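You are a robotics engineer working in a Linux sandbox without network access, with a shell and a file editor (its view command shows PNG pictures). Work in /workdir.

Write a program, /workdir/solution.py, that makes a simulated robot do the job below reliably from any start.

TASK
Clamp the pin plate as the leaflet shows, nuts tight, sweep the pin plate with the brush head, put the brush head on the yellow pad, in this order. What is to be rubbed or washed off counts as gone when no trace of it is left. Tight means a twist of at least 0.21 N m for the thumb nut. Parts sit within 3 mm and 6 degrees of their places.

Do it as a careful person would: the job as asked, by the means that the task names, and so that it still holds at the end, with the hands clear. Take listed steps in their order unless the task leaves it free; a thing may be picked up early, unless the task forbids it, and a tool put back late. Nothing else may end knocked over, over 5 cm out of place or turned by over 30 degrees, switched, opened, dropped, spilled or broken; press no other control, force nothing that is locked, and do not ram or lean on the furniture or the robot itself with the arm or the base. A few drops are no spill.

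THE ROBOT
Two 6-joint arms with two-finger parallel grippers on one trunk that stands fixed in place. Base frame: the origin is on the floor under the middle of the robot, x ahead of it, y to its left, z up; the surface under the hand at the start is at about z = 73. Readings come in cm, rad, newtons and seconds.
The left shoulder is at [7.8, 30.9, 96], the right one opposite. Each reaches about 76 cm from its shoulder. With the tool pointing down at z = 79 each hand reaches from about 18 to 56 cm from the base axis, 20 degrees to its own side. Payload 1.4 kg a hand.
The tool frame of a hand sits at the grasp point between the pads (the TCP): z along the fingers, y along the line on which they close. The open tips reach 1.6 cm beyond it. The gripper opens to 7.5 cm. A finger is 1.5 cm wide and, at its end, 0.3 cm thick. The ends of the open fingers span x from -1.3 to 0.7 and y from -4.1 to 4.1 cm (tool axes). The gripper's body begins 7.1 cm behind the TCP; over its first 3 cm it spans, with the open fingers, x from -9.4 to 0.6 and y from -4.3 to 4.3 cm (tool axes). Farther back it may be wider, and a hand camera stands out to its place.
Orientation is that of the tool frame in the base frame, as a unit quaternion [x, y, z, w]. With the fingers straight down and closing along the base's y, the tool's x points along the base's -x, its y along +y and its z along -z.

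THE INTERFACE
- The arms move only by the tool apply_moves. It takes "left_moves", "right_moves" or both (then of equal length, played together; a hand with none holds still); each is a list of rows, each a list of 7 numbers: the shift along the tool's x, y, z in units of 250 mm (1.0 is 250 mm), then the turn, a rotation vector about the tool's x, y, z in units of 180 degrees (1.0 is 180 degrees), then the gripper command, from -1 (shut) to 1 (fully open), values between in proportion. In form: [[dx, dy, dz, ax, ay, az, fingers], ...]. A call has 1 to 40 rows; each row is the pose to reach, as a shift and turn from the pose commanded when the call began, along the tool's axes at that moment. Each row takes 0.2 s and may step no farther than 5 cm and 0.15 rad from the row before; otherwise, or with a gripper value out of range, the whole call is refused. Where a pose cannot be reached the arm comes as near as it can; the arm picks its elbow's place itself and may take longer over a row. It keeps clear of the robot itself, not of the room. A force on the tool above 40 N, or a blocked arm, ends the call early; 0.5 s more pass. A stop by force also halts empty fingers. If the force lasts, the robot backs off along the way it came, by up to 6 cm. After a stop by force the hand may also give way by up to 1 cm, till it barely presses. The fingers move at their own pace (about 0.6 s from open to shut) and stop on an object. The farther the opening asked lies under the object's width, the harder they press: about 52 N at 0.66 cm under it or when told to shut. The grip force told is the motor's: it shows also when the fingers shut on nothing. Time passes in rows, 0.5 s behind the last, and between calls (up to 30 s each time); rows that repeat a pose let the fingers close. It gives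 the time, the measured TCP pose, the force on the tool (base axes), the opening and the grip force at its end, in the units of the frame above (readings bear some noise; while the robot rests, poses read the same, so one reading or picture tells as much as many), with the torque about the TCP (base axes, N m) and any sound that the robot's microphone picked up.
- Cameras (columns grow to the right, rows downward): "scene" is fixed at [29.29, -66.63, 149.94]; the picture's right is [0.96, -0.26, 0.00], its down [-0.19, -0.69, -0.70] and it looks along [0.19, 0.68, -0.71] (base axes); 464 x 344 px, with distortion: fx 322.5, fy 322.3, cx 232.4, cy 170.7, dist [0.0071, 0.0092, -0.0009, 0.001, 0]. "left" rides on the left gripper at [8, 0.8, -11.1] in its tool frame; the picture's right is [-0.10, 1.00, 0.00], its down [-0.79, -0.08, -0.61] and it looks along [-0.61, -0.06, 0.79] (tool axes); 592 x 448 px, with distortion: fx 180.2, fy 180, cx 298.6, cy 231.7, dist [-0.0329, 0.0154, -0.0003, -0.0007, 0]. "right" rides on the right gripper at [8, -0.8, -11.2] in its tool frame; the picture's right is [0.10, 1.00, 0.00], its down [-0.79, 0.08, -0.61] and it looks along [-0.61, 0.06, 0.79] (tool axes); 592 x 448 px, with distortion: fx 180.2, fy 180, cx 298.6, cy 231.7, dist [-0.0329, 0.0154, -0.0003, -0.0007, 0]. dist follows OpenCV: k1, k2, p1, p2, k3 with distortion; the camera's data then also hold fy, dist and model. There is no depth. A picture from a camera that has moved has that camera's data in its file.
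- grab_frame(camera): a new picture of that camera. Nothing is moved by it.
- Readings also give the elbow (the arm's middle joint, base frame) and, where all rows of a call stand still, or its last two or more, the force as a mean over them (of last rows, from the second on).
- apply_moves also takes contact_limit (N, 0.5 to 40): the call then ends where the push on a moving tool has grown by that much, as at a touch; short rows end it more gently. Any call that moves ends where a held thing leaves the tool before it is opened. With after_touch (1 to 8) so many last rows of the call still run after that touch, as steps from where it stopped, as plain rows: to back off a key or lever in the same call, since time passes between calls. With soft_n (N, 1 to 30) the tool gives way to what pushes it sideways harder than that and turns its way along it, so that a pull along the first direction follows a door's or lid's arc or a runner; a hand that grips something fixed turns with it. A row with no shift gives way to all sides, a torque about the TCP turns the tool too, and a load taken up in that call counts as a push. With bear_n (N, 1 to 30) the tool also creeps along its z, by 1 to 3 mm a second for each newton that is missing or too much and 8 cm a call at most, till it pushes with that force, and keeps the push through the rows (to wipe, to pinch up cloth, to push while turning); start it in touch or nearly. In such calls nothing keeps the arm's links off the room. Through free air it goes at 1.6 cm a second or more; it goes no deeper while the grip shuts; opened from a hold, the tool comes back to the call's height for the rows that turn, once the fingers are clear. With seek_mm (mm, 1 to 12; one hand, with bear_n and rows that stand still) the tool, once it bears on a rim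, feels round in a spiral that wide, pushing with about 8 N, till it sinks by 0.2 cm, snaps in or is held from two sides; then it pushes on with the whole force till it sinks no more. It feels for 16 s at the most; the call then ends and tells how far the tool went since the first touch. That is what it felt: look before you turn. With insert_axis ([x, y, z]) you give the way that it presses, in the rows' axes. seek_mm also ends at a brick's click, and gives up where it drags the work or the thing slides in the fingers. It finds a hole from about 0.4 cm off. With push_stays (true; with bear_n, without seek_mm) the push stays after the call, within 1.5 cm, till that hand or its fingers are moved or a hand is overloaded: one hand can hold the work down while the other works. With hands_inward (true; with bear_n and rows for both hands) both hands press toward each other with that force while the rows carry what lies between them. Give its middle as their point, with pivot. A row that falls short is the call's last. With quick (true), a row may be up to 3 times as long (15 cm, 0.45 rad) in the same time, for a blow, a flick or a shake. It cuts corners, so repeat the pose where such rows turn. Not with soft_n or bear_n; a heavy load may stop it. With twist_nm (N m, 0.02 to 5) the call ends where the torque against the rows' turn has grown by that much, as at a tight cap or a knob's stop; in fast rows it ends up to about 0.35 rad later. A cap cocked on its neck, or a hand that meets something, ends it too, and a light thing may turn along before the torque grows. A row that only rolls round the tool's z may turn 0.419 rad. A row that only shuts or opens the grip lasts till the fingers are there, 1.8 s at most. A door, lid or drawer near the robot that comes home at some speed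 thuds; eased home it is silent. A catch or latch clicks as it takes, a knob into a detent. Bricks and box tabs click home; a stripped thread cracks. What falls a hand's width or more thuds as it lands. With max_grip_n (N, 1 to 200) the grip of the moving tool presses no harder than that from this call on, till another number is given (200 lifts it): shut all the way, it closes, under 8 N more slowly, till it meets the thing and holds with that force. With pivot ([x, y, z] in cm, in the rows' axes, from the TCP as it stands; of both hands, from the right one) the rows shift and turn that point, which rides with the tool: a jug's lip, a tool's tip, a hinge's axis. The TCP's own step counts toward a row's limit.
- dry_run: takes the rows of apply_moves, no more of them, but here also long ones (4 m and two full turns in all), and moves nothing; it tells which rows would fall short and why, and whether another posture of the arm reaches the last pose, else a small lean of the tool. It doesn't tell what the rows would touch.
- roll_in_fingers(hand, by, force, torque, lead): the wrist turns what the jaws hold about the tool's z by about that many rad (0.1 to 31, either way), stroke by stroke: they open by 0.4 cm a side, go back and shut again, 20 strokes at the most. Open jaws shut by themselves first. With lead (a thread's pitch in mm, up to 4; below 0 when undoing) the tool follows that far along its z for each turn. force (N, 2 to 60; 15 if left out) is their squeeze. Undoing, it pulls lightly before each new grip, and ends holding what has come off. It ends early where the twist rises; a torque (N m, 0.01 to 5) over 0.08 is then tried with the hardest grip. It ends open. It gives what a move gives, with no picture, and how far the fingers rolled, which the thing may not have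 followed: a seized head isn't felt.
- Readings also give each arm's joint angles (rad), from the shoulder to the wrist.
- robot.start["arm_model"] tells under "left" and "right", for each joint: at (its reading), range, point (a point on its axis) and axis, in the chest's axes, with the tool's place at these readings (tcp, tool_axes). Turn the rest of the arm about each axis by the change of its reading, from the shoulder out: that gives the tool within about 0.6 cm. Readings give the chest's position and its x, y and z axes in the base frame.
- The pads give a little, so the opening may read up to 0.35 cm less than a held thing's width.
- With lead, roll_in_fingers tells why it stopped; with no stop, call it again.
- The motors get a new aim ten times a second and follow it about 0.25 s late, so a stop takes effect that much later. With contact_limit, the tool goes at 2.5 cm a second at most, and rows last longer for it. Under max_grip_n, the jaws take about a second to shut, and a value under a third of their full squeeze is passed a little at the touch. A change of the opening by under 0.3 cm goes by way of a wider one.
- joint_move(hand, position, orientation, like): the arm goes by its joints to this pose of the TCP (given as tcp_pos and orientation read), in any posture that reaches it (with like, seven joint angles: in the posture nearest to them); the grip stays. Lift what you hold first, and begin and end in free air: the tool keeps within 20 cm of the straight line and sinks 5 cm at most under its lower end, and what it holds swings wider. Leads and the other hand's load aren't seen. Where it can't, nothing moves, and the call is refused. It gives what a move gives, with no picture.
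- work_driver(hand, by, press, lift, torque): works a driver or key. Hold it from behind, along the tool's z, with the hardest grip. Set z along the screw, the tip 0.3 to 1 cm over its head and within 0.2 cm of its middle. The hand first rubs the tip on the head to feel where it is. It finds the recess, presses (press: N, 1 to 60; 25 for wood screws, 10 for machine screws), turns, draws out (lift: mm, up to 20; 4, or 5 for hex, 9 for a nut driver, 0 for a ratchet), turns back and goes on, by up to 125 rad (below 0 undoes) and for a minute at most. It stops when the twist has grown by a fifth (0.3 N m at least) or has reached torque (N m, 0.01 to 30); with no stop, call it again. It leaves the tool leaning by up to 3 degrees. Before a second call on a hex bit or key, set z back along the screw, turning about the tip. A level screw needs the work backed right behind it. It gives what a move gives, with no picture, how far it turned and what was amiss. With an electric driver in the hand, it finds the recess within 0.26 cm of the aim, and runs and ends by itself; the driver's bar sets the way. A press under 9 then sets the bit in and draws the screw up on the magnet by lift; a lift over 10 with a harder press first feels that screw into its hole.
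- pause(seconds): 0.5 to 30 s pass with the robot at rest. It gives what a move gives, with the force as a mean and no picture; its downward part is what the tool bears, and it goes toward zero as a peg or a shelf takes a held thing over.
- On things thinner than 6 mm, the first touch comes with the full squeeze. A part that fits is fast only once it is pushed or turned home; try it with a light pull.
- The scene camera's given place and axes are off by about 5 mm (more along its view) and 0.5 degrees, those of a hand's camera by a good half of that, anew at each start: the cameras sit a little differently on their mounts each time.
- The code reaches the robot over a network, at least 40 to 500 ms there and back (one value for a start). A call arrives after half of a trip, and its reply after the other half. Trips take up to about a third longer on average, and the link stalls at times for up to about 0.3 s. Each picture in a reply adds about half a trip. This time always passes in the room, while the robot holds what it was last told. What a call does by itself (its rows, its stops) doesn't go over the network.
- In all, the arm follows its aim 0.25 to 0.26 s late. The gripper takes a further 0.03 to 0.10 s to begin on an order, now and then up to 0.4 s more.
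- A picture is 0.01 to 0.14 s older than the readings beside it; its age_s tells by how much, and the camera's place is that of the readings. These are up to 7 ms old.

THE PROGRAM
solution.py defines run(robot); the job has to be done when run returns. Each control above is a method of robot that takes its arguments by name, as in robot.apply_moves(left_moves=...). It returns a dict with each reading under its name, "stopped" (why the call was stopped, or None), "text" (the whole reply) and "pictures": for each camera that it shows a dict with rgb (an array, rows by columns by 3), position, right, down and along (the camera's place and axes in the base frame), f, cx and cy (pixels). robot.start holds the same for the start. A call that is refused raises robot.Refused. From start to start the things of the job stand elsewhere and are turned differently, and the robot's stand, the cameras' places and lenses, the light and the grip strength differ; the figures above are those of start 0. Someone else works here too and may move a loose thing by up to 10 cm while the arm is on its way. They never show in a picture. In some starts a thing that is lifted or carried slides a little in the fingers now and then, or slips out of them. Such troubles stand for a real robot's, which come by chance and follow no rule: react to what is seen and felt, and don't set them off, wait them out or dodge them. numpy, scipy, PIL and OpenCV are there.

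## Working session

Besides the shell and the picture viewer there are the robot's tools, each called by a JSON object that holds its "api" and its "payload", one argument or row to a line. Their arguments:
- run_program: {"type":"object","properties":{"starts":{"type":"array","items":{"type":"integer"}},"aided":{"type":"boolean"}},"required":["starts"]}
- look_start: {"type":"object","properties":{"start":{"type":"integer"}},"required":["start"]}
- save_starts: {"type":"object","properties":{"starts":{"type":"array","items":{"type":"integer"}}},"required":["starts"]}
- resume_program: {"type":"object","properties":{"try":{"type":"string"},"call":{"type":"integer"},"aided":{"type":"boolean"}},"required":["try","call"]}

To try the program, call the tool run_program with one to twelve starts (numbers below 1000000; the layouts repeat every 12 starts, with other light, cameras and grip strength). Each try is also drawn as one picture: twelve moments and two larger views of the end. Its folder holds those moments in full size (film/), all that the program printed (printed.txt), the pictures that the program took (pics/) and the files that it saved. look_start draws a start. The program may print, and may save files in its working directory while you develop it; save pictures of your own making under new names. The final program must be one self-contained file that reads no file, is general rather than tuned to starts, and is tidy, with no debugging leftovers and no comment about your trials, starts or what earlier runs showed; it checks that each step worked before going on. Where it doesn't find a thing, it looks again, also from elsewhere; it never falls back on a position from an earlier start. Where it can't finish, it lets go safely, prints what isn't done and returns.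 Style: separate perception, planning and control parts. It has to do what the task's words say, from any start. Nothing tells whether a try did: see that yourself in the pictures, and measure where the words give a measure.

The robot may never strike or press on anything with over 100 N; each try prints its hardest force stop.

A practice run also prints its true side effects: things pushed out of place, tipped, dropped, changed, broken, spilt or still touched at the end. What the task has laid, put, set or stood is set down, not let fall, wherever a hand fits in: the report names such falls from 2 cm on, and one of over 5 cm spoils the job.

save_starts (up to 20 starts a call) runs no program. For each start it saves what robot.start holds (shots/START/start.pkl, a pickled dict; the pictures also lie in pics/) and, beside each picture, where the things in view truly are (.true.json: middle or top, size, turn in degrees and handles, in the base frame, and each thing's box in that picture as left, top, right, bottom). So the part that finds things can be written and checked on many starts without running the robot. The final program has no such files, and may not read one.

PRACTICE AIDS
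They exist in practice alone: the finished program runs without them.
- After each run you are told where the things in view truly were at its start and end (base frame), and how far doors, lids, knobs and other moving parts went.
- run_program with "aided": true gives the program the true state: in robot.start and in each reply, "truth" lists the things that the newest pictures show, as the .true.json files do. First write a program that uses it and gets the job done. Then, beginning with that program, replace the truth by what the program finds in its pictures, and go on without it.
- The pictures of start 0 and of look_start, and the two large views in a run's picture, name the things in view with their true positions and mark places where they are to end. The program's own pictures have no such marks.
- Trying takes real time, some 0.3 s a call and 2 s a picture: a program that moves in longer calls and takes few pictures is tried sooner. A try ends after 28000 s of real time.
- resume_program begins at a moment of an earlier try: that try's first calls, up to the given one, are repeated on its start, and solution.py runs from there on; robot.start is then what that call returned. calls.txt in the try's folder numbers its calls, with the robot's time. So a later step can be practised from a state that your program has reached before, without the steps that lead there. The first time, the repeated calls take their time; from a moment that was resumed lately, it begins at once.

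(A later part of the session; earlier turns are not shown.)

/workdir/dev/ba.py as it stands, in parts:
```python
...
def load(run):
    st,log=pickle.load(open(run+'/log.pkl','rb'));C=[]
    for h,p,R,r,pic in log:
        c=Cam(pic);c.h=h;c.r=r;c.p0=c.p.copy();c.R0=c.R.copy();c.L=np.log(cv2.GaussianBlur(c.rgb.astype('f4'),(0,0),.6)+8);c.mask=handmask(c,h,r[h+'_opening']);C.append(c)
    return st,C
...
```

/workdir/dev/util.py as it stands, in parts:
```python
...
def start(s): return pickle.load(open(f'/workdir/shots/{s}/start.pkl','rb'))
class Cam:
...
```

View /workdir/pics/leaf.png

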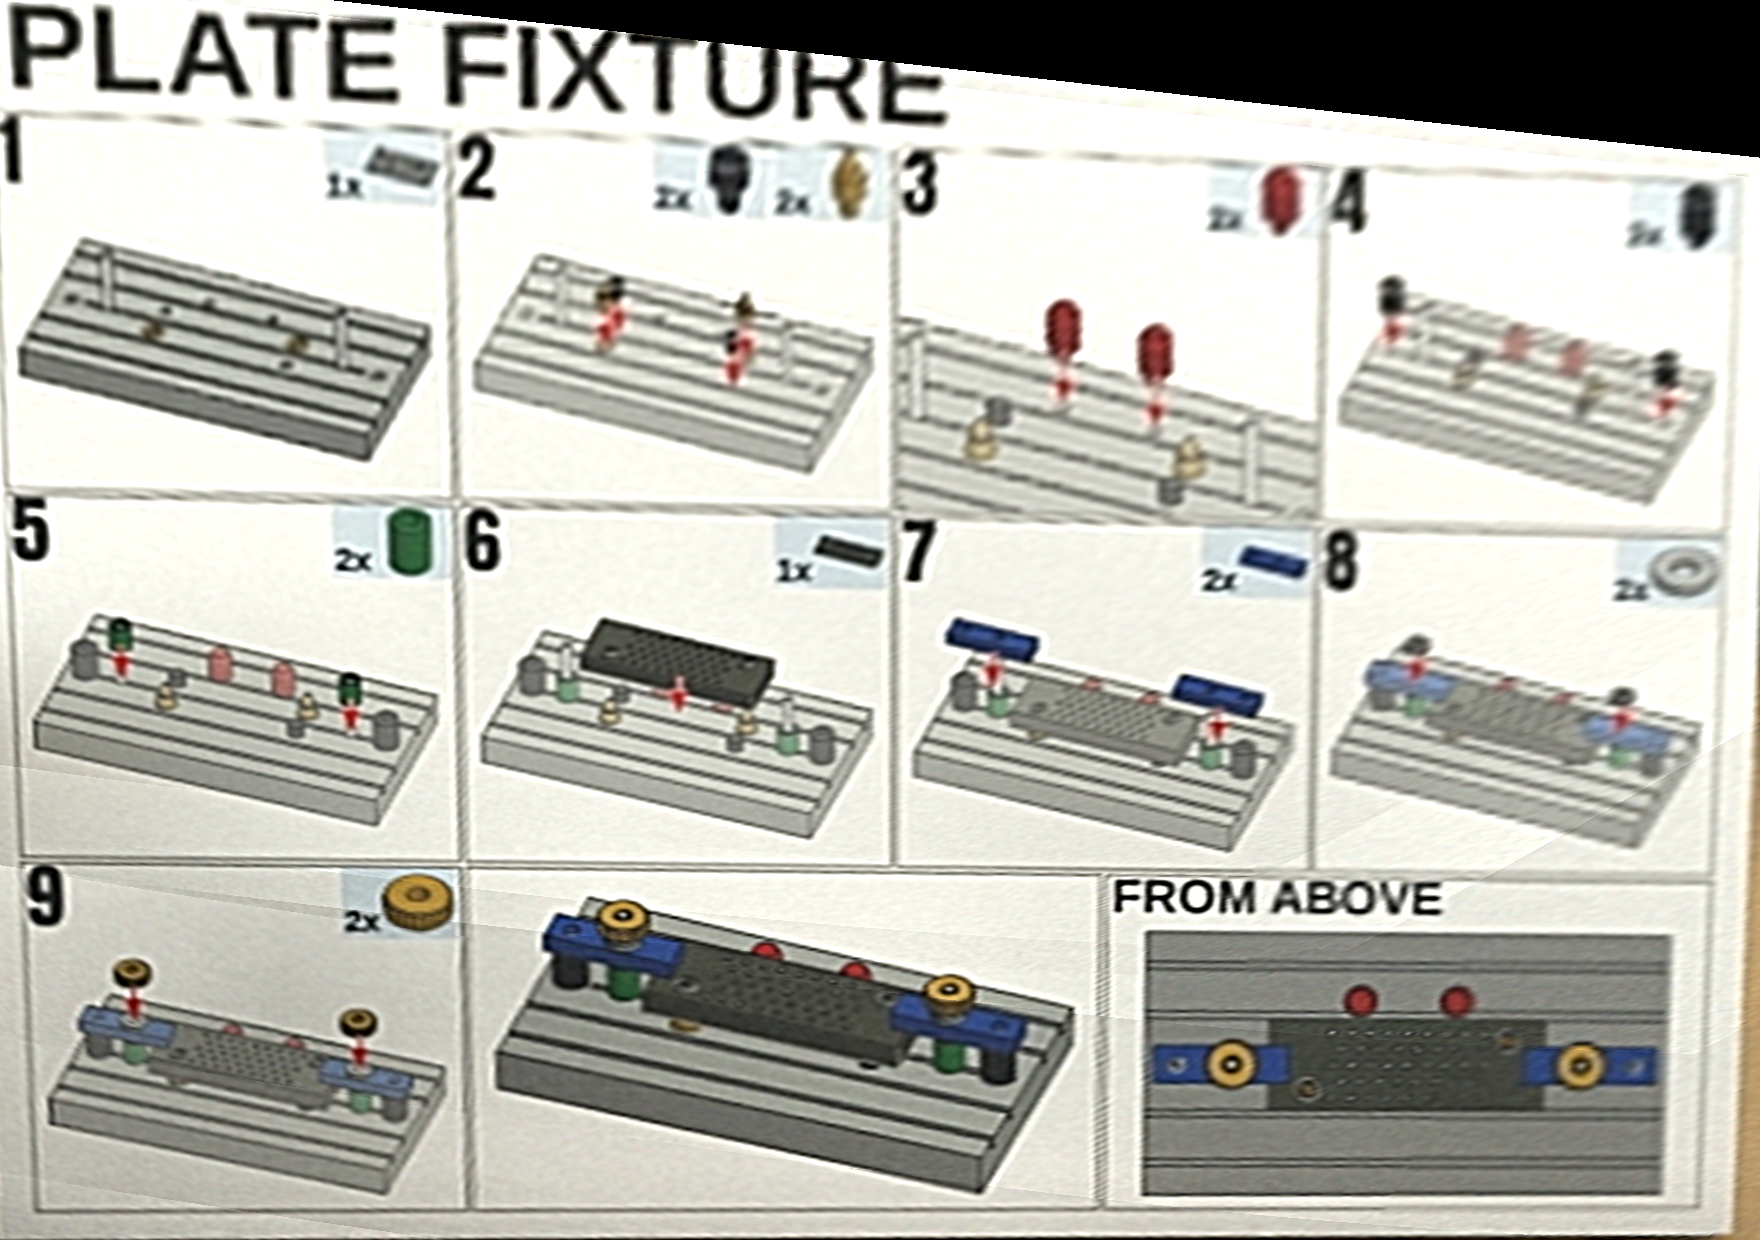

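View /workdir/pics/a.png

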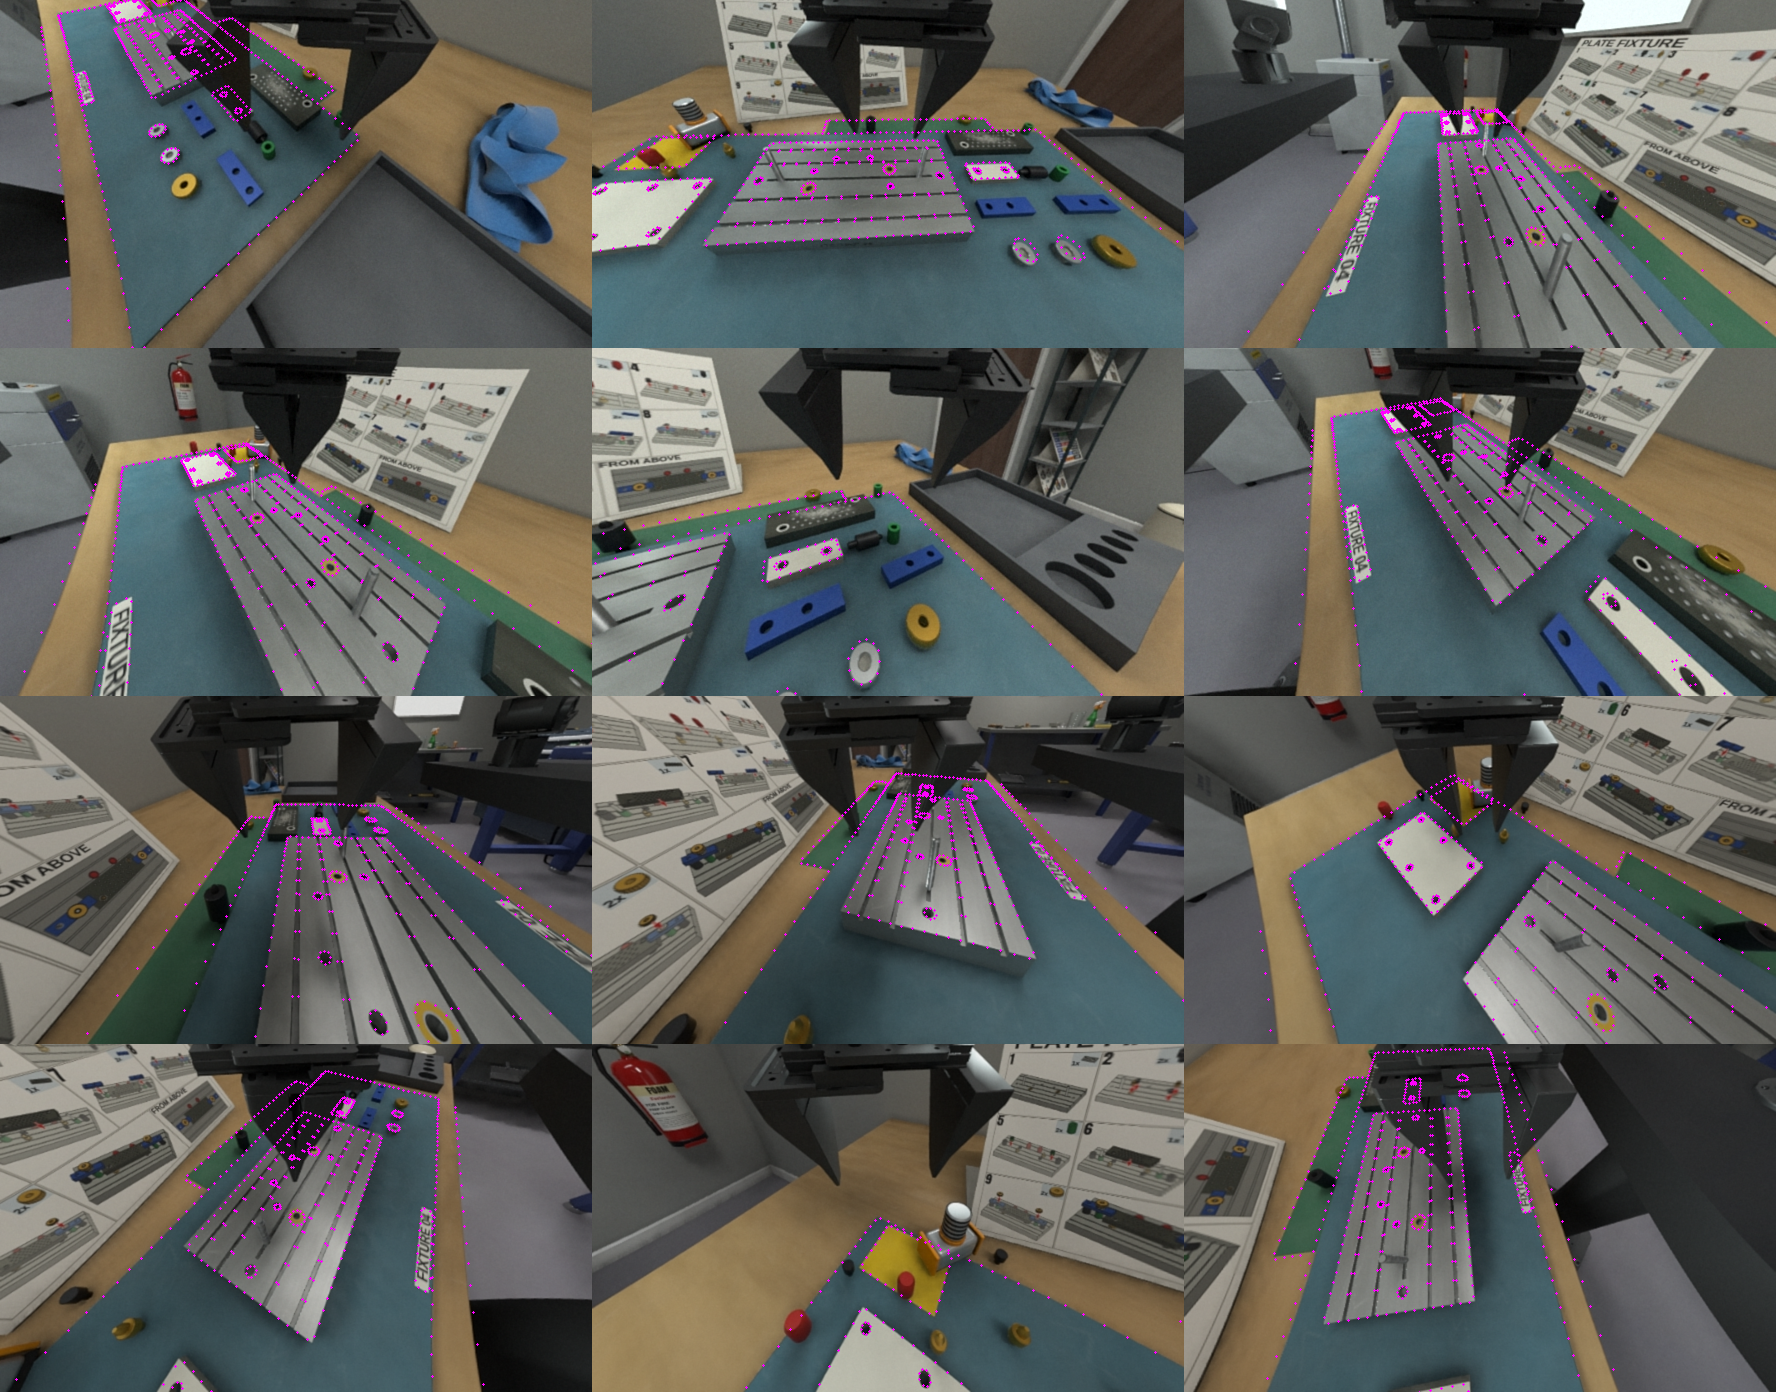

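```bash
cd /workdir/dev; OMP_NUM_THREADS=1 python -c "
from util import *
import pickle
s=start(0)
for h in ('left','right'):
    m=s['arm_model'][h]
    for k,v in m.items(): print(h,k,v)
print(s.keys())
print(s['text'][:1500])
m,p=pickle.load(open('poses.pkl','rb'));print({k:round(float(v),2) for k,v in m.items()})
for i in range(12):
    s=start(i);print(i,s['chest position'],s['chest axes'],s['left_tcp_pos'],s['right_tcp_pos'],s['arm_model']['left']['point'][0],s['arm_model']['right']['point'][0])
"
```

```text
left at [-0.47159, 0.0925, 0.0, 1.62612, 1.41878, 1.58109, -0.46722]
left range [[-2.58309, 3.01942], [-1.53589, 2.05949], [0.0, 0.0], [0.03491, 3.05433], [-1.53589, 1.53589], [0.03491, 3.10669], [-2.05949, 2.05949]]
left point [[6.0, 30.0, -4.09], [7.78, 30.91, 0.0], [7.78, 30.91, 0.0], [9.96, 32.02, 26.29], [32.33, 43.43, 28.61], [35.88, 45.24, 21.23], [32.35, 43.48, 17.68]]
left axis [[0.0, 0.0, -1.0], [-0.4544, 0.8908, 0.0], [0.0, 0.0, 0.0], [-0.4544, 0.8908, 0.0], [-0.4544, 0.8908, 0.0], [0.8908, 0.4544, 0.0041], [0.001, -0.0109, 0.9999]]
left slides [False, False, False, False, False, False, False]
left tcp [27.94, 43.61, 4.59]
left tool_axes [[-1.0, -0.0044, 0.001], [-0.0044, 0.9999, 0.011], [-0.001, 0.0109, -0.9999]]
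right at [0.50388, 0.21415, 0.0, 1.47829, 1.44443, 1.56416, 0.49986]
right range [[-2.58309, 3.01942], [-1.53589, 2.05949], [0.0, 0.0], [0.03491, 3.05433], [-1.53589, 1.53589], [0.03491, 3.10669], [-2.05949, 2.05949]]
right point [[6.0, -30.0, -4.09], [7.75, -29.03, 0.0], [7.75, -29.03, 0.0], [12.66, -26.32, 25.8], [34.59, -14.23, 28.78], [38.09, -12.31, 21.4], [34.63, -14.19, 17.85]]
right axis [[0.0, 0.0, 1.0], [-0.4829, 0.8757, 0.0], [0.0, 0.0, 0.0], [-0.4829, 0.8757, 0.0], [-0.4829, 0.8757, 0.0], [-0.8757, -0.4829, -0.0048], [0.001, 0.0081, -1.0]]
right slides [False, False, False, False, False, False, False]
right tcp [30.24, -14.1, 4.75]
right tool_axes [[-1.0, -0.0042, -0.0011], [-0.0042, 1.0, 0.0081], [0.001, 0.0081, -1.0]]
dict_keys(['stopped', 'text', 'time', 'left_tcp_pos', 'left_orientation', 'left_force', 'left_moment', 'left_opening', 'left_finger_force', 'left_joint angles', 'left_elbow', 'right_tcp_pos', 'right_orientation', 'right_force', 'right_moment', 'right_opening', 'right_finger_force', 'right_joint angles', 'right_elbow', 'chest position', 'chest axes', 'pictures', 'arm_model'])
time: 0.0
left_tcp_pos: [27.92, 43.62, 100.61]
left_orientation: [-0.003, 1.0, 0.005, -0.001]
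left_force: [0.0, 0.0, 0.0]
left_moment: [-0.02, -0.01, -0.03]
left_opening: 7.49
left_finger_force: 0.0
left_joint angles: [-0.471, 0.093, 0.0, 1.627, 1.419, 1.581, -0.468]
left_elbow: [9.89, 32.01, 122.29]
right_tcp_pos: [30.24, -14.07, 100.76]
right_orientation: [-0.003, 1.0, 0.004, 0.001]
right_force: [-0.3, -0.1, -0.1]
right_moment: [0.0, 0.06, -0.02]
right_opening: 7.49
right_finger_force: 0.1
right_joint angles: [0.504, 0.215, 0.0, 1.478, 1.445, 1.564, 0.499]
right_elbow: [12.69, -26.29, 121.8]
chest position: [-0.0, -0.0, 96.0]
chest axes: [[1.0, 0.0004, 0.0], [-0.0004, 1.0, 0.0], [0.0, 0.0, 1.0]]
{'fx': 47.3, 'fy': 1.95, 'fa': 8.03, 'fb': 15.23, 'fz': 76.81, 'hx': 1.5, 'hy': 5.8, 'sx': 3.9, 'sy': 2.79, 'ey': 13.39, 'rh': 0.33, 're': 0.45, 'rr': 0.93, 'mx0': 28.81, 'mx1': 60.73, 'my0': -40.07, 'my1': 43.98, 'mz': 73.7, 'mz0': 73.62, 'mz1': 73.65, 'pa': 3.86, 'pb': 5.1, 'wr': 1.14, 'ayc': 0.0, 'lx0': 29.26, 'lx1': 30.76, 'ly0': -3.61, 'ly1': 7.52, 'gx': 66.76, 'gy0': -30.53, 'gy1': 9.38, 'gz': 72.97, 'ax0': 40.49, 'ax1': 49.14, 'ay0': 23.63, 'ay1': 38.31, 'az': 75.09, 'ahx': 3.0, 'ahy': 6.01, 'ar': 0.38, 'bx0': 47.37, 'bx1': 50.61, 'by0': -25.66, 'by1': -17.43, 'bz': 75.11, 'br': 0.46, 'bh': 2.5, 'wx': 37.4, 'g1': 3.0, 'g2': 5.99, 'gw': 0.2, 'tx': 24.93}
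0 [-0.0, -0.0, 96.0] [[1.0, 0.0004, 0.0], [-0.0004, 1.0, 0.0], [0.0, 0.0, 1.0]] [27.92, 43.62, 100.61] [30.24, -14.07, 100.76] [6.0, 30.0, -4.09] [6.0, -30.0, -4.09]
1 [-0.01, 0.0, 96.0] [[1.0, 0.0, 0.0], [0.0, 1.0, 0.0], [0.0, 0.0, 1.0]] [28.09, 42.86, 100.37] [31.73, -23.48, 100.74] [6.0, 30.0, -4.09] [6.0, -30.0, -4.09]
2 [-0.02, 0.01, 96.02] [[1.0, 0.0004, 0.0], [-0.0004, 1.0, 0.0], [0.0, 0.0, 1.0]] [27.59, 43.91, 100.63] [24.3, -48.2, 100.64] [6.0, 30.0, -4.09] [6.0, -30.0, -4.09]
3 [-0.0, -0.0, 96.0] [[1.0, 0.0004, 0.0], [-0.0004, 1.0, 0.0], [0.0, 0.0, 1.0]] [28.83, 41.49, 100.56] [28.81, -16.75, 100.72] [6.0, 30.0, -4.09] [6.0, -30.0, -4.09]
4 [-0.0, 0.01, 95.99] [[1.0, 0.0004, 0.0], [-0.0004, 1.0, 0.0], [0.0, 0.0, 1.0]] [27.84, 43.57, 100.54] [28.88, -16.77, 100.73] [6.0, 30.0, -4.09] [6.0, -30.0, -4.09]
5 [0.01, -0.01, 96.01] [[1.0, 0.0, 0.0], [0.0, 1.0, 0.0], [0.0, 0.0, 1.0]] [27.82, 43.62, 100.56] [32.33, -22.73, 100.73] [6.0, 30.0, -4.09] [6.0, -30.0, -4.09]
6 [-0.01, -0.02, 96.0] [[1.0, 0.0, 0.0], [0.0, 1.0, 0.0], [0.0, 0.0, 1.0]] [28.32, 42.88, 100.61] [32.48, -22.46, 100.73] [6.0, 30.0, -4.09] [6.0, -30.0, -4.09]
7 [0.01, -0.0, 96.0] [[1.0, 0.0, 0.0], [0.0, 1.0, 0.0], [0.0, 0.0, 1.0]] [29.53, 40.58, 100.59] [32.85, -21.91, 100.72] [6.0, 30.0, -4.09] [6.0, -30.0, -4.09]
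8 [0.01, 0.0, 95.98] [[1.0, 0.0, 0.0], [0.0, 1.0, 0.0], [0.0, 0.0, 1.0]] [29.65, 40.22, 100.43] [31.33, -24.06, 100.72] [6.0, 30.0, -4.09] [6.0, -30.0, -4.09]
9 [-0.02, -0.0, 96.0] [[1.0, 0.0004, 0.0], [-0.0004, 1.0, 0.0], [0.0, 0.0, 1.0]] [30.79, 13.09, 100.72] [30.41, -13.81, 100.75] [6.0, 30.0, -4.09] [6.0, -30.0, -4.09]
10 [0.01, -0.0, 96.03] [[1.0, 0.0004, 0.0], [-0.0004, 1.0, 0.0], [0.0, 0.0, 1.0]] [27.49, 43.86, 100.51] [30.51, -13.55, 100.73] [6.0, 30.0, -4.09] [6.0, -30.0, -4.09]
11 [-0.01, 0.01, 96.01] [[1.0, 0.0004, 0.0], [-0.0004, 1.0, 0.0], [0.0, 0.0, 1.0]] [27.37, 43.9, 100.5] [29.2, -16.17, 100.74] [6.0, 30.0, -4.09] [6.0, -30.0, -4.09]
```

```bash
cd /workdir/dev; OMP_NUM_THREADS=1 python -c "
from util import *
from scipy.spatial.transform import Rotation as Rot
np.set_printoptions(precision=3,suppress=True,linewidth=170)
for h in('left','right'):
  for i in range(14):
    s=start(i);c=Cam(s['pictures'][h]);R=Rot.from_quat(s[h+'_orientation']).as_matrix();p=np.array(s[h+'_tcp_pos'])
    print(h,i,R.T@(c.p-p),Rot.from_matrix(R.T@c.R).as_rotvec(degrees=True),c.K[0,0],c.K[1,1],c.K[0,2],c.K[1,2],c.d)
st,log=pickle.load(open('../runs/006_start10/log.pkl','rb'))
for h,p,R,r,pic in log[:12]:
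    c=Cam(pic);R=Rot.from_quat(r[h+'_orientation']).as_matrix();p=np.array(r[h+'_tcp_pos']);print(h,R.T@(c.p-p),Rot.from_matrix(R.T@c.R).as_rotvec(degrees=True),R[:,2])
"
```

```text
left 0 [  8.138   0.83  -11.076] [-28.464 -31.38   91.867] 180.2 180.0 298.6 231.7 [-0.033  0.015 -0.    -0.001  0.   ]
left 1 [  7.994   0.879 -11.127] [-28.573 -31.344  91.679] 180.2 180.0 298.6 231.7 [-0.033  0.015 -0.    -0.001  0.   ]
left 2 [  7.886   0.734 -11.136] [-28.562 -31.319  91.819] 180.2 180.0 298.6 231.7 [-0.033  0.015 -0.    -0.001  0.   ]
left 3 [  8.156   0.749 -11.081] [-28.451 -31.454  91.771] 180.2 180.0 298.6 231.7 [-0.033  0.015 -0.    -0.001  0.   ]
left 4 [  7.917   0.703 -11.154] [-28.337 -31.366  91.813] 180.2 180.0 298.6 231.7 [-0.033  0.015 -0.    -0.001  0.   ]
left 5 [  7.844   0.778 -11.129] [-28.483 -31.308  91.648] 180.2 180.0 298.6 231.7 [-0.033  0.015 -0.    -0.001  0.   ]
left 6 [  8.143   0.768 -11.161] [-28.383 -31.342  91.844] 180.2 180.0 298.6 231.7 [-0.033  0.015 -0.    -0.001  0.   ]
left 7 [  8.104   0.814 -11.104] [-28.318 -31.406  91.787] 180.2 180.0 298.6 231.7 [-0.033  0.015 -0.    -0.001  0.   ]
left 8 [  8.14    0.783 -11.115] [-28.364 -31.443  91.715] 180.2 180.0 298.6 231.7 [-0.033  0.015 -0.    -0.001  0.   ]
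left 9 [  7.898   0.706 -11.142] [-28.456 -31.303  91.688] 180.2 180.0 298.6 231.7 [-0.033  0.015 -0.    -0.001  0.   ]
left 10 [  8.111   0.698 -11.133] [-28.579 -31.519  91.899] 180.2 180.0 298.6 231.7 [-0.033  0.015 -0.    -0.001  0.   ]
left 11 [  7.923   0.891 -11.096] [-28.493 -31.578  91.599] 180.2 180.0 298.6 231.7 [-0.033  0.015 -0.    -0.001  0.   ]
left 12 [  7.929   0.873 -11.076] [-28.462 -31.365  91.731] 180.2 180.0 298.6 231.7 [-0.033  0.015 -0.    -0.001  0.   ]
left 13 [  8.099   0.905 -11.093] [-28.43  -31.421  91.746] 180.2 180.0 298.6 231.7 [-0.033  0.015 -0.    -0.001  0.   ]
right 0 [  8.014  -0.893 -11.124] [-30.469 -27.699  81.204] 180.2 180.0 298.6 231.7 [-0.033  0.015 -0.    -0.001  0.   ]
right 1 [  8.133  -0.773 -11.053] [-30.643 -27.687  81.165] 180.2 180.0 298.6 231.7 [-0.033  0.015 -0.    -0.001  0.   ]
right 2 [  8.     -0.741 -11.109] [-30.585 -27.777  81.024] 180.2 180.0 298.6 231.7 [-0.033  0.015 -0.    -0.001  0.   ]
right 3 [  7.934  -0.859 -11.127] [-30.528 -27.742  80.967] 180.2 180.0 298.6 231.7 [-0.033  0.015 -0.    -0.001  0.   ]
right 4 [  7.943  -0.756 -11.111] [-30.485 -27.715  81.166] 180.2 180.0 298.6 231.7 [-0.033  0.015 -0.    -0.001  0.   ]
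right 5 [  8.039  -0.699 -11.108] [-30.431 -27.765  81.018] 180.2 180.0 298.6 231.7 [-0.033  0.015 -0.    -0.001  0.   ]
right 6 [  7.963  -0.856 -11.101] [-30.477 -27.786  81.162] 180.2 180.0 298.6 231.7 [-0.033  0.015 -0.    -0.001  0.   ]
right 7 [  7.989  -0.893 -11.156] [-30.566 -27.644  81.078] 180.2 180.0 298.6 231.7 [-0.033  0.015 -0.    -0.001  0.   ]
right 8 [  7.989  -0.829 -11.149] [-30.358 -27.779  81.031] 180.2 180.0 298.6 231.7 [-0.033  0.015 -0.    -0.001  0.   ]
right 9 [  7.982  -0.715 -11.111] [-30.555 -27.766  81.109] 180.2 180.0 298.6 231.7 [-0.033  0.015 -0.    -0.001  0.   ]
right 10 [  7.955  -0.846 -11.105] [-30.72  -27.809  81.299] 180.2 180.0 298.6 231.7 [-0.033  0.015 -0.    -0.001  0.   ]
right 11 [  8.055  -0.755 -11.105] [-30.645 -27.831  81.096] 180.2 180.0 298.6 231.7 [-0.033  0.015 -0.    -0.001  0.   ]
right 12 [  8.071  -0.729 -11.092] [-30.476 -27.743  81.055] 180.2 180.0 298.6 231.7 [-0.033  0.015 -0.    -0.001  0.   ]
right 13 [  8.063  -0.793 -11.133] [-30.559 -27.819  81.085] 180.2 180.0 298.6 231.7 [-0.033  0.015 -0.    -0.001  0.   ]
right [  8.005  -0.868 -11.104] [-30.588 -27.912  81.049] [ 0.01   0.006 -1.   ]
right [  7.927  -0.826 -11.098] [-30.717 -27.863  81.132] [ 0.359 -0.136 -0.923]
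right [  7.951  -0.853 -11.118] [-30.601 -27.871  81.151] [ 0.143  0.008 -0.99 ]
right [  8.043  -0.865 -11.108] [-30.446 -27.933  81.187] [-0.    -0.013 -1.   ]
right [  7.957  -0.861 -11.119] [-30.586 -27.861  81.241] [ 0.21   0.047 -0.976]
right [  7.968  -0.832 -11.109] [-30.668 -27.874  81.189] [ 0.272 -0.033 -0.962]
right [  7.958  -0.833 -11.081] [-30.556 -27.95   81.185] [ 0.378 -0.017 -0.925]
right [  7.984  -0.877 -11.11 ] [-30.624 -27.804  81.149] [ 0.427 -0.01  -0.904]
right [  8.085  -0.827 -11.165] [-30.364 -27.959  81.083] [ 0.015  0.483 -0.875]
right [  8.06   -0.876 -11.154] [-30.511 -27.917  81.084] [ 0.239  0.385 -0.892]
right [  8.036  -0.847 -11.132] [-30.502 -27.825  81.116] [ 0.155  0.523 -0.838]
right [  7.966  -0.877 -11.092] [-30.597 -27.874  81.097] [ 0.342  0.139 -0.93 ]
```

```bash
mkdir -p /workdir/dev/src && cd /workdir/dev/src && cat > 10_geometry.py <<'EOF'
# --------------------------------------------------------------------------------------
# Geometry. Lengths are in cm, angles in rad, poses are 4 x 4 matrices (or stacks of them).
# --------------------------------------------------------------------------------------

UP = np.array([0.0, 0.0, 1.0])


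def unit(vector):
    vector = np.asarray(vector, float)
    return vector / (np.linalg.norm(vector, axis=-1, keepdims=True) + 1e-12)


def length(vector):
    return np.linalg.norm(vector, axis=-1)


def shift(x=0.0, y=0.0, z=0.0):
    x, y, z = np.broadcast_arrays(x, y, z)
    pose = np.tile(np.eye(4), x.shape + (1, 1))
    pose[..., :3, 3] = np.stack([x, y, z], -1)
    return pose


def turn(axis, angle):
    """A turn about the axis "x", "y" or "z"."""
    angle = np.asarray(angle, float)
    i, j = {"x": (1, 2), "y": (2, 0), "z": (0, 1)}[axis]
    pose = np.tile(np.eye(4), angle.shape + (1, 1))
    pose[..., i, i] = pose[..., j, j] = np.cos(angle)
    pose[..., j, i] = np.sin(angle)
    pose[..., i, j] = -np.sin(angle)
    return pose


def make_pose(position, rotation):
    pose = np.eye(4)
    pose[:3, :3], pose[:3, 3] = rotation, position
    return pose


def rotation_of(vector):
    return cv2.Rodrigues(np.array(vector, float))[0]


def vector_of(rotation):
    return Rotation.from_matrix(rotation[..., :3, :3]).as_rotvec()


def inverse(pose):
    return np.linalg.inv(pose)


def place(pose, points):
    """Points of the pose's own frame, in the outer frame."""
    return np.asarray(points, float) @ np.swapaxes(pose[..., :3, :3], -1, -2) + (
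        pose[..., None, :3, 3] if np.ndim(points) > 1 else pose[..., :3, 3])


def nudged(pose, step):
    """The pose shifted by step[:3] and turned about its own origin by step[3:], in outer axes."""
    return make_pose(pose[:3, 3] + step[:3], rotation_of(step[3:]) @ pose[:3, :3])


def step_between(start, end):
    return np.r_[end[:3, 3] - start[:3, 3], vector_of(end[:3, :3] @ start[:3, :3].T)]


def straight_path(start, end, stride, swing):
    """Poses after start up to end, at most stride (cm) and swing (rad) apart."""
    step = step_between(start, end)
    count = int(np.ceil(max(length(step[:3]) / stride, length(step[3:]) / swing, 1e-9)))
    return [nudged(start, step * (k + 1) / count) for k in range(count)]


def tool_turn(heading, lean):
    """The tool with level jaws, its fingers leaning from straight down toward the heading."""
    return turn("z", heading) @ turn("y", np.pi - np.asarray(lean, float))


def wrapped(angle):
    return (angle + np.pi) % (2 * np.pi) - np.pi


def ring(radius, z, count=24):
    angle = np.arange(count) * 2 * np.pi / count
    return np.c_[radius * np.cos(angle), radius * np.sin(angle), np.full(count, float(z))]


def corners(xs, ys, zs):
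    return np.array(list(itertools.product(xs, ys, zs)), float)


EOF
cat > 00_head.py <<'EOF'
"""Clamps the pin plate as the leaflet shows, sweeps it, and puts the brush head on the pad."""

import itertools
from dataclasses import dataclass, field

import cv2
import numpy as np
from scipy.spatial import ConvexHull
from scipy.spatial.transform import Rotation

EOF
cat > 30_kinematics.py <<'EOF'
# --------------------------------------------------------------------------------------
# The arm's geometry: both arms in one convention, in the robot's base frame.
# --------------------------------------------------------------------------------------

SIDES = ("left", "right")
ARM_FOOT = {"left": (6.0, 30.0, 96.0), "right": (6.0, -30.0, 96.0)}
ARM_LINKS = [("z", (0, 0, 0)), ("y", (2.0, 0, 0)), ("y", (0, 0, 26.4)), ("y", (-6.0, 0, 24.5)),
             ("x", (0, 0, 7.4)), ("z", (0, 0, 0))]
WRIST_TO_TCP = np.array([4.4, 0.0, 16.63])
JOINT_LOW = np.array([-2.5, -1.53, 0.04, -1.53, -1.53, -2.05])
JOINT_HIGH = np.array([2.5, 2.05, 3.05, 1.53, 1.53, 2.05])


def joint_frames(side, joints):
    """The frames of the six joints, followed by that of the tool."""
    frames = [shift(*ARM_FOOT[side])]
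    for k, (axis, offset) in enumerate(ARM_LINKS):
        frames.append(frames[-1] @ shift(*offset) @ turn(axis, joints[..., k]))
    return frames[1:] + [frames[-1] @ shift(*WRIST_TO_TCP)]


def joints_for(side, tool):
    """Joint angles for tool poses, and by how much (rad) they stay inside the joints' ranges."""
    wrist = tool[..., :3, 3] - tool[..., :3, :3] @ WRIST_TO_TCP - ARM_FOOT[side]
    heading = np.arctan2(wrist[..., 1], wrist[..., 0])
    local = turn("z", -heading) @ tool
    pitch = np.arctan2(local[..., 0, 2], local[..., 2, 2]) % (2 * np.pi)
    yaw = -np.arcsin(np.clip(local[..., 1, 2], -1, 1))
    roll = np.arctan2(local[..., 1, 0], local[..., 1, 1])
    (out, _, _), (_, _, upper), (back, _, ahead), (_, _, short) = (link[1] for link in ARM_LINKS[1:5])
    fore = np.hypot(back, ahead)
    u = length(wrist[..., :2]) - out - short * np.sin(pitch)
    v = wrist[..., 2] - short * np.cos(pitch)
    cosine = (u * u + v * v - upper ** 2 - fore ** 2) / (2 * upper * fore)
    bend = np.arccos(np.clip(cosine, -1, 1))
    shoulder = np.arctan2(u, v) - np.arctan2(fore * np.sin(bend), upper + fore * np.cos(bend))
    elbow = bend + np.arctan2(-back, ahead)
    joints = np.stack([heading, shoulder, elbow, pitch - shoulder - elbow, yaw, roll], -1)
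    slack = np.minimum(joints - JOINT_LOW, JOINT_HIGH - joints).min(-1)
    return joints, np.minimum(slack, np.where(cosine < 1, bend - 0.2, 0.8 - cosine))


def joint_axes(frames):
    """Directions of the joints' axes and points on them."""
    axes = [frame[:3, "xyz".index(link[0])] for frame, link in zip(frames, ARM_LINKS)]
    return np.array(axes), np.array([frame[:3, 3] for frame in frames[:6]])


def gravity_torques(frames, load):
    """Torques (N m) that the arm's weight and a load (kg) at the TCP put on the joints."""
    axes, points = joint_axes(frames)
    masses = [(1.3, (points[1] + points[2]) / 2, 2), (1.2, (points[2] + points[3]) / 2, 3),
              (0.4, points[4], 4), (0.9, place(frames[6], (-4.4, 0, -10)), 6),
              (load, frames[6][:3, 3], 6)]
    torques = np.zeros(6)
    for mass, centre, carriers in masses:
        levers = (np.cross(UP, centre - points) * axes).sum(1) / 100
        torques[:carriers] += 9.81 * mass * levers[:carriers]
    return torques


EOF
cd .. ; cat src/00_head.py src/10_geometry.py src/30_kinematics.py > t.py; cat >> t.py <<'EOF'
from util import start
np.set_printoptions(precision=3,suppress=True,linewidth=170)
import pickle
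st,log=pickle.load(open('../runs/006_start10/log.pkl','rb'))
for h,p,R,r,pic in log[::6]:
    T=make_pose(r[h+'_tcp_pos'],Rotation.from_quat(r[h+'_orientation']).as_matrix())
    a,s=joints_for(h,T);q=np.array(r[h+'_joint angles'])[[0,1,3,4,5,6]]-[0,0,0,0,np.pi/2,0]
    if h=='left':q*=[-1,1,1,1,-1,-1]
    print(h,a-q,s,step_between(joint_frames(h,a)[6],T),gravity_torques(joint_frames(h,a),0))
EOF
OMP_NUM_THREADS=1 python t.py
```

```text
right [-0.     0.002 -0.002  0.003 -0.001  0.002] 0.35645225955807835 [ 0.  0.  0.  0.  0. -0.] [ 0.    10.404  4.665  0.015  0.004  0.   ]
right [ 0.     0.     0.     0.001 -0.001 -0.002] 0.9571929570856164 [ 0.  0.  0. -0. -0. -0.] [ 0.     6.386  4.963  0.579  0.005 -0.   ]
right [ 0.    -0.002  0.003 -0.003  0.001 -0.   ] 0.7164827025782634 [ 0.  0.  0.  0. -0.  0.] [ 0.    10.262  5.329  0.643  0.062 -0.   ]
right [-0.    -0.001  0.001 -0.002 -0.002  0.002] 0.23651884220935426 [-0.  0.  0. -0.  0. -0.] [ 0.    11.215  4.823  0.126 -0.02   0.   ]
right [-0.001  0.     0.001 -0.002 -0.003 -0.001] 0.4215208926505627 [ 0. -0. -0. -0.  0. -0.] [ 0.     9.515  4.506 -0.046  0.001  0.   ]
left [ 0.    -0.003  0.003 -0.003 -0.    -0.001] 0.25206106026898384 [ 0. -0.  0.  0.  0. -0.] [ 0.    12.385  5.204  0.507 -0.247  0.   ]
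left [-0.     0.     0.     0.002  0.    -0.001] 0.17911912298357668 [ 0. -0.  0.  0.  0.  0.] [ 0.    10.72   4.579 -0.116 -0.016  0.   ]
left [-0.001  0.    -0.002  0.002 -0.001 -0.001] 0.9869190218874841 [ 0. -0.  0.  0.  0. -0.] [ 0.     6.627  5.027  0.792 -0.097 -0.   ]
left [ 0.     0.002 -0.003  0.003  0.001 -0.   ] 0.6001110608072484 [-0. -0.  0.  0.  0. -0.] [ 0.     9.569  5.128  0.449 -0.148  0.   ]
left [-0.001 -0.001  0.001 -0.001  0.001  0.   ] 0.8010301682806209 [ 0.  0. -0.  0.  0. -0.] [0.    6.403 4.924 0.436 0.224 0.   ]
```

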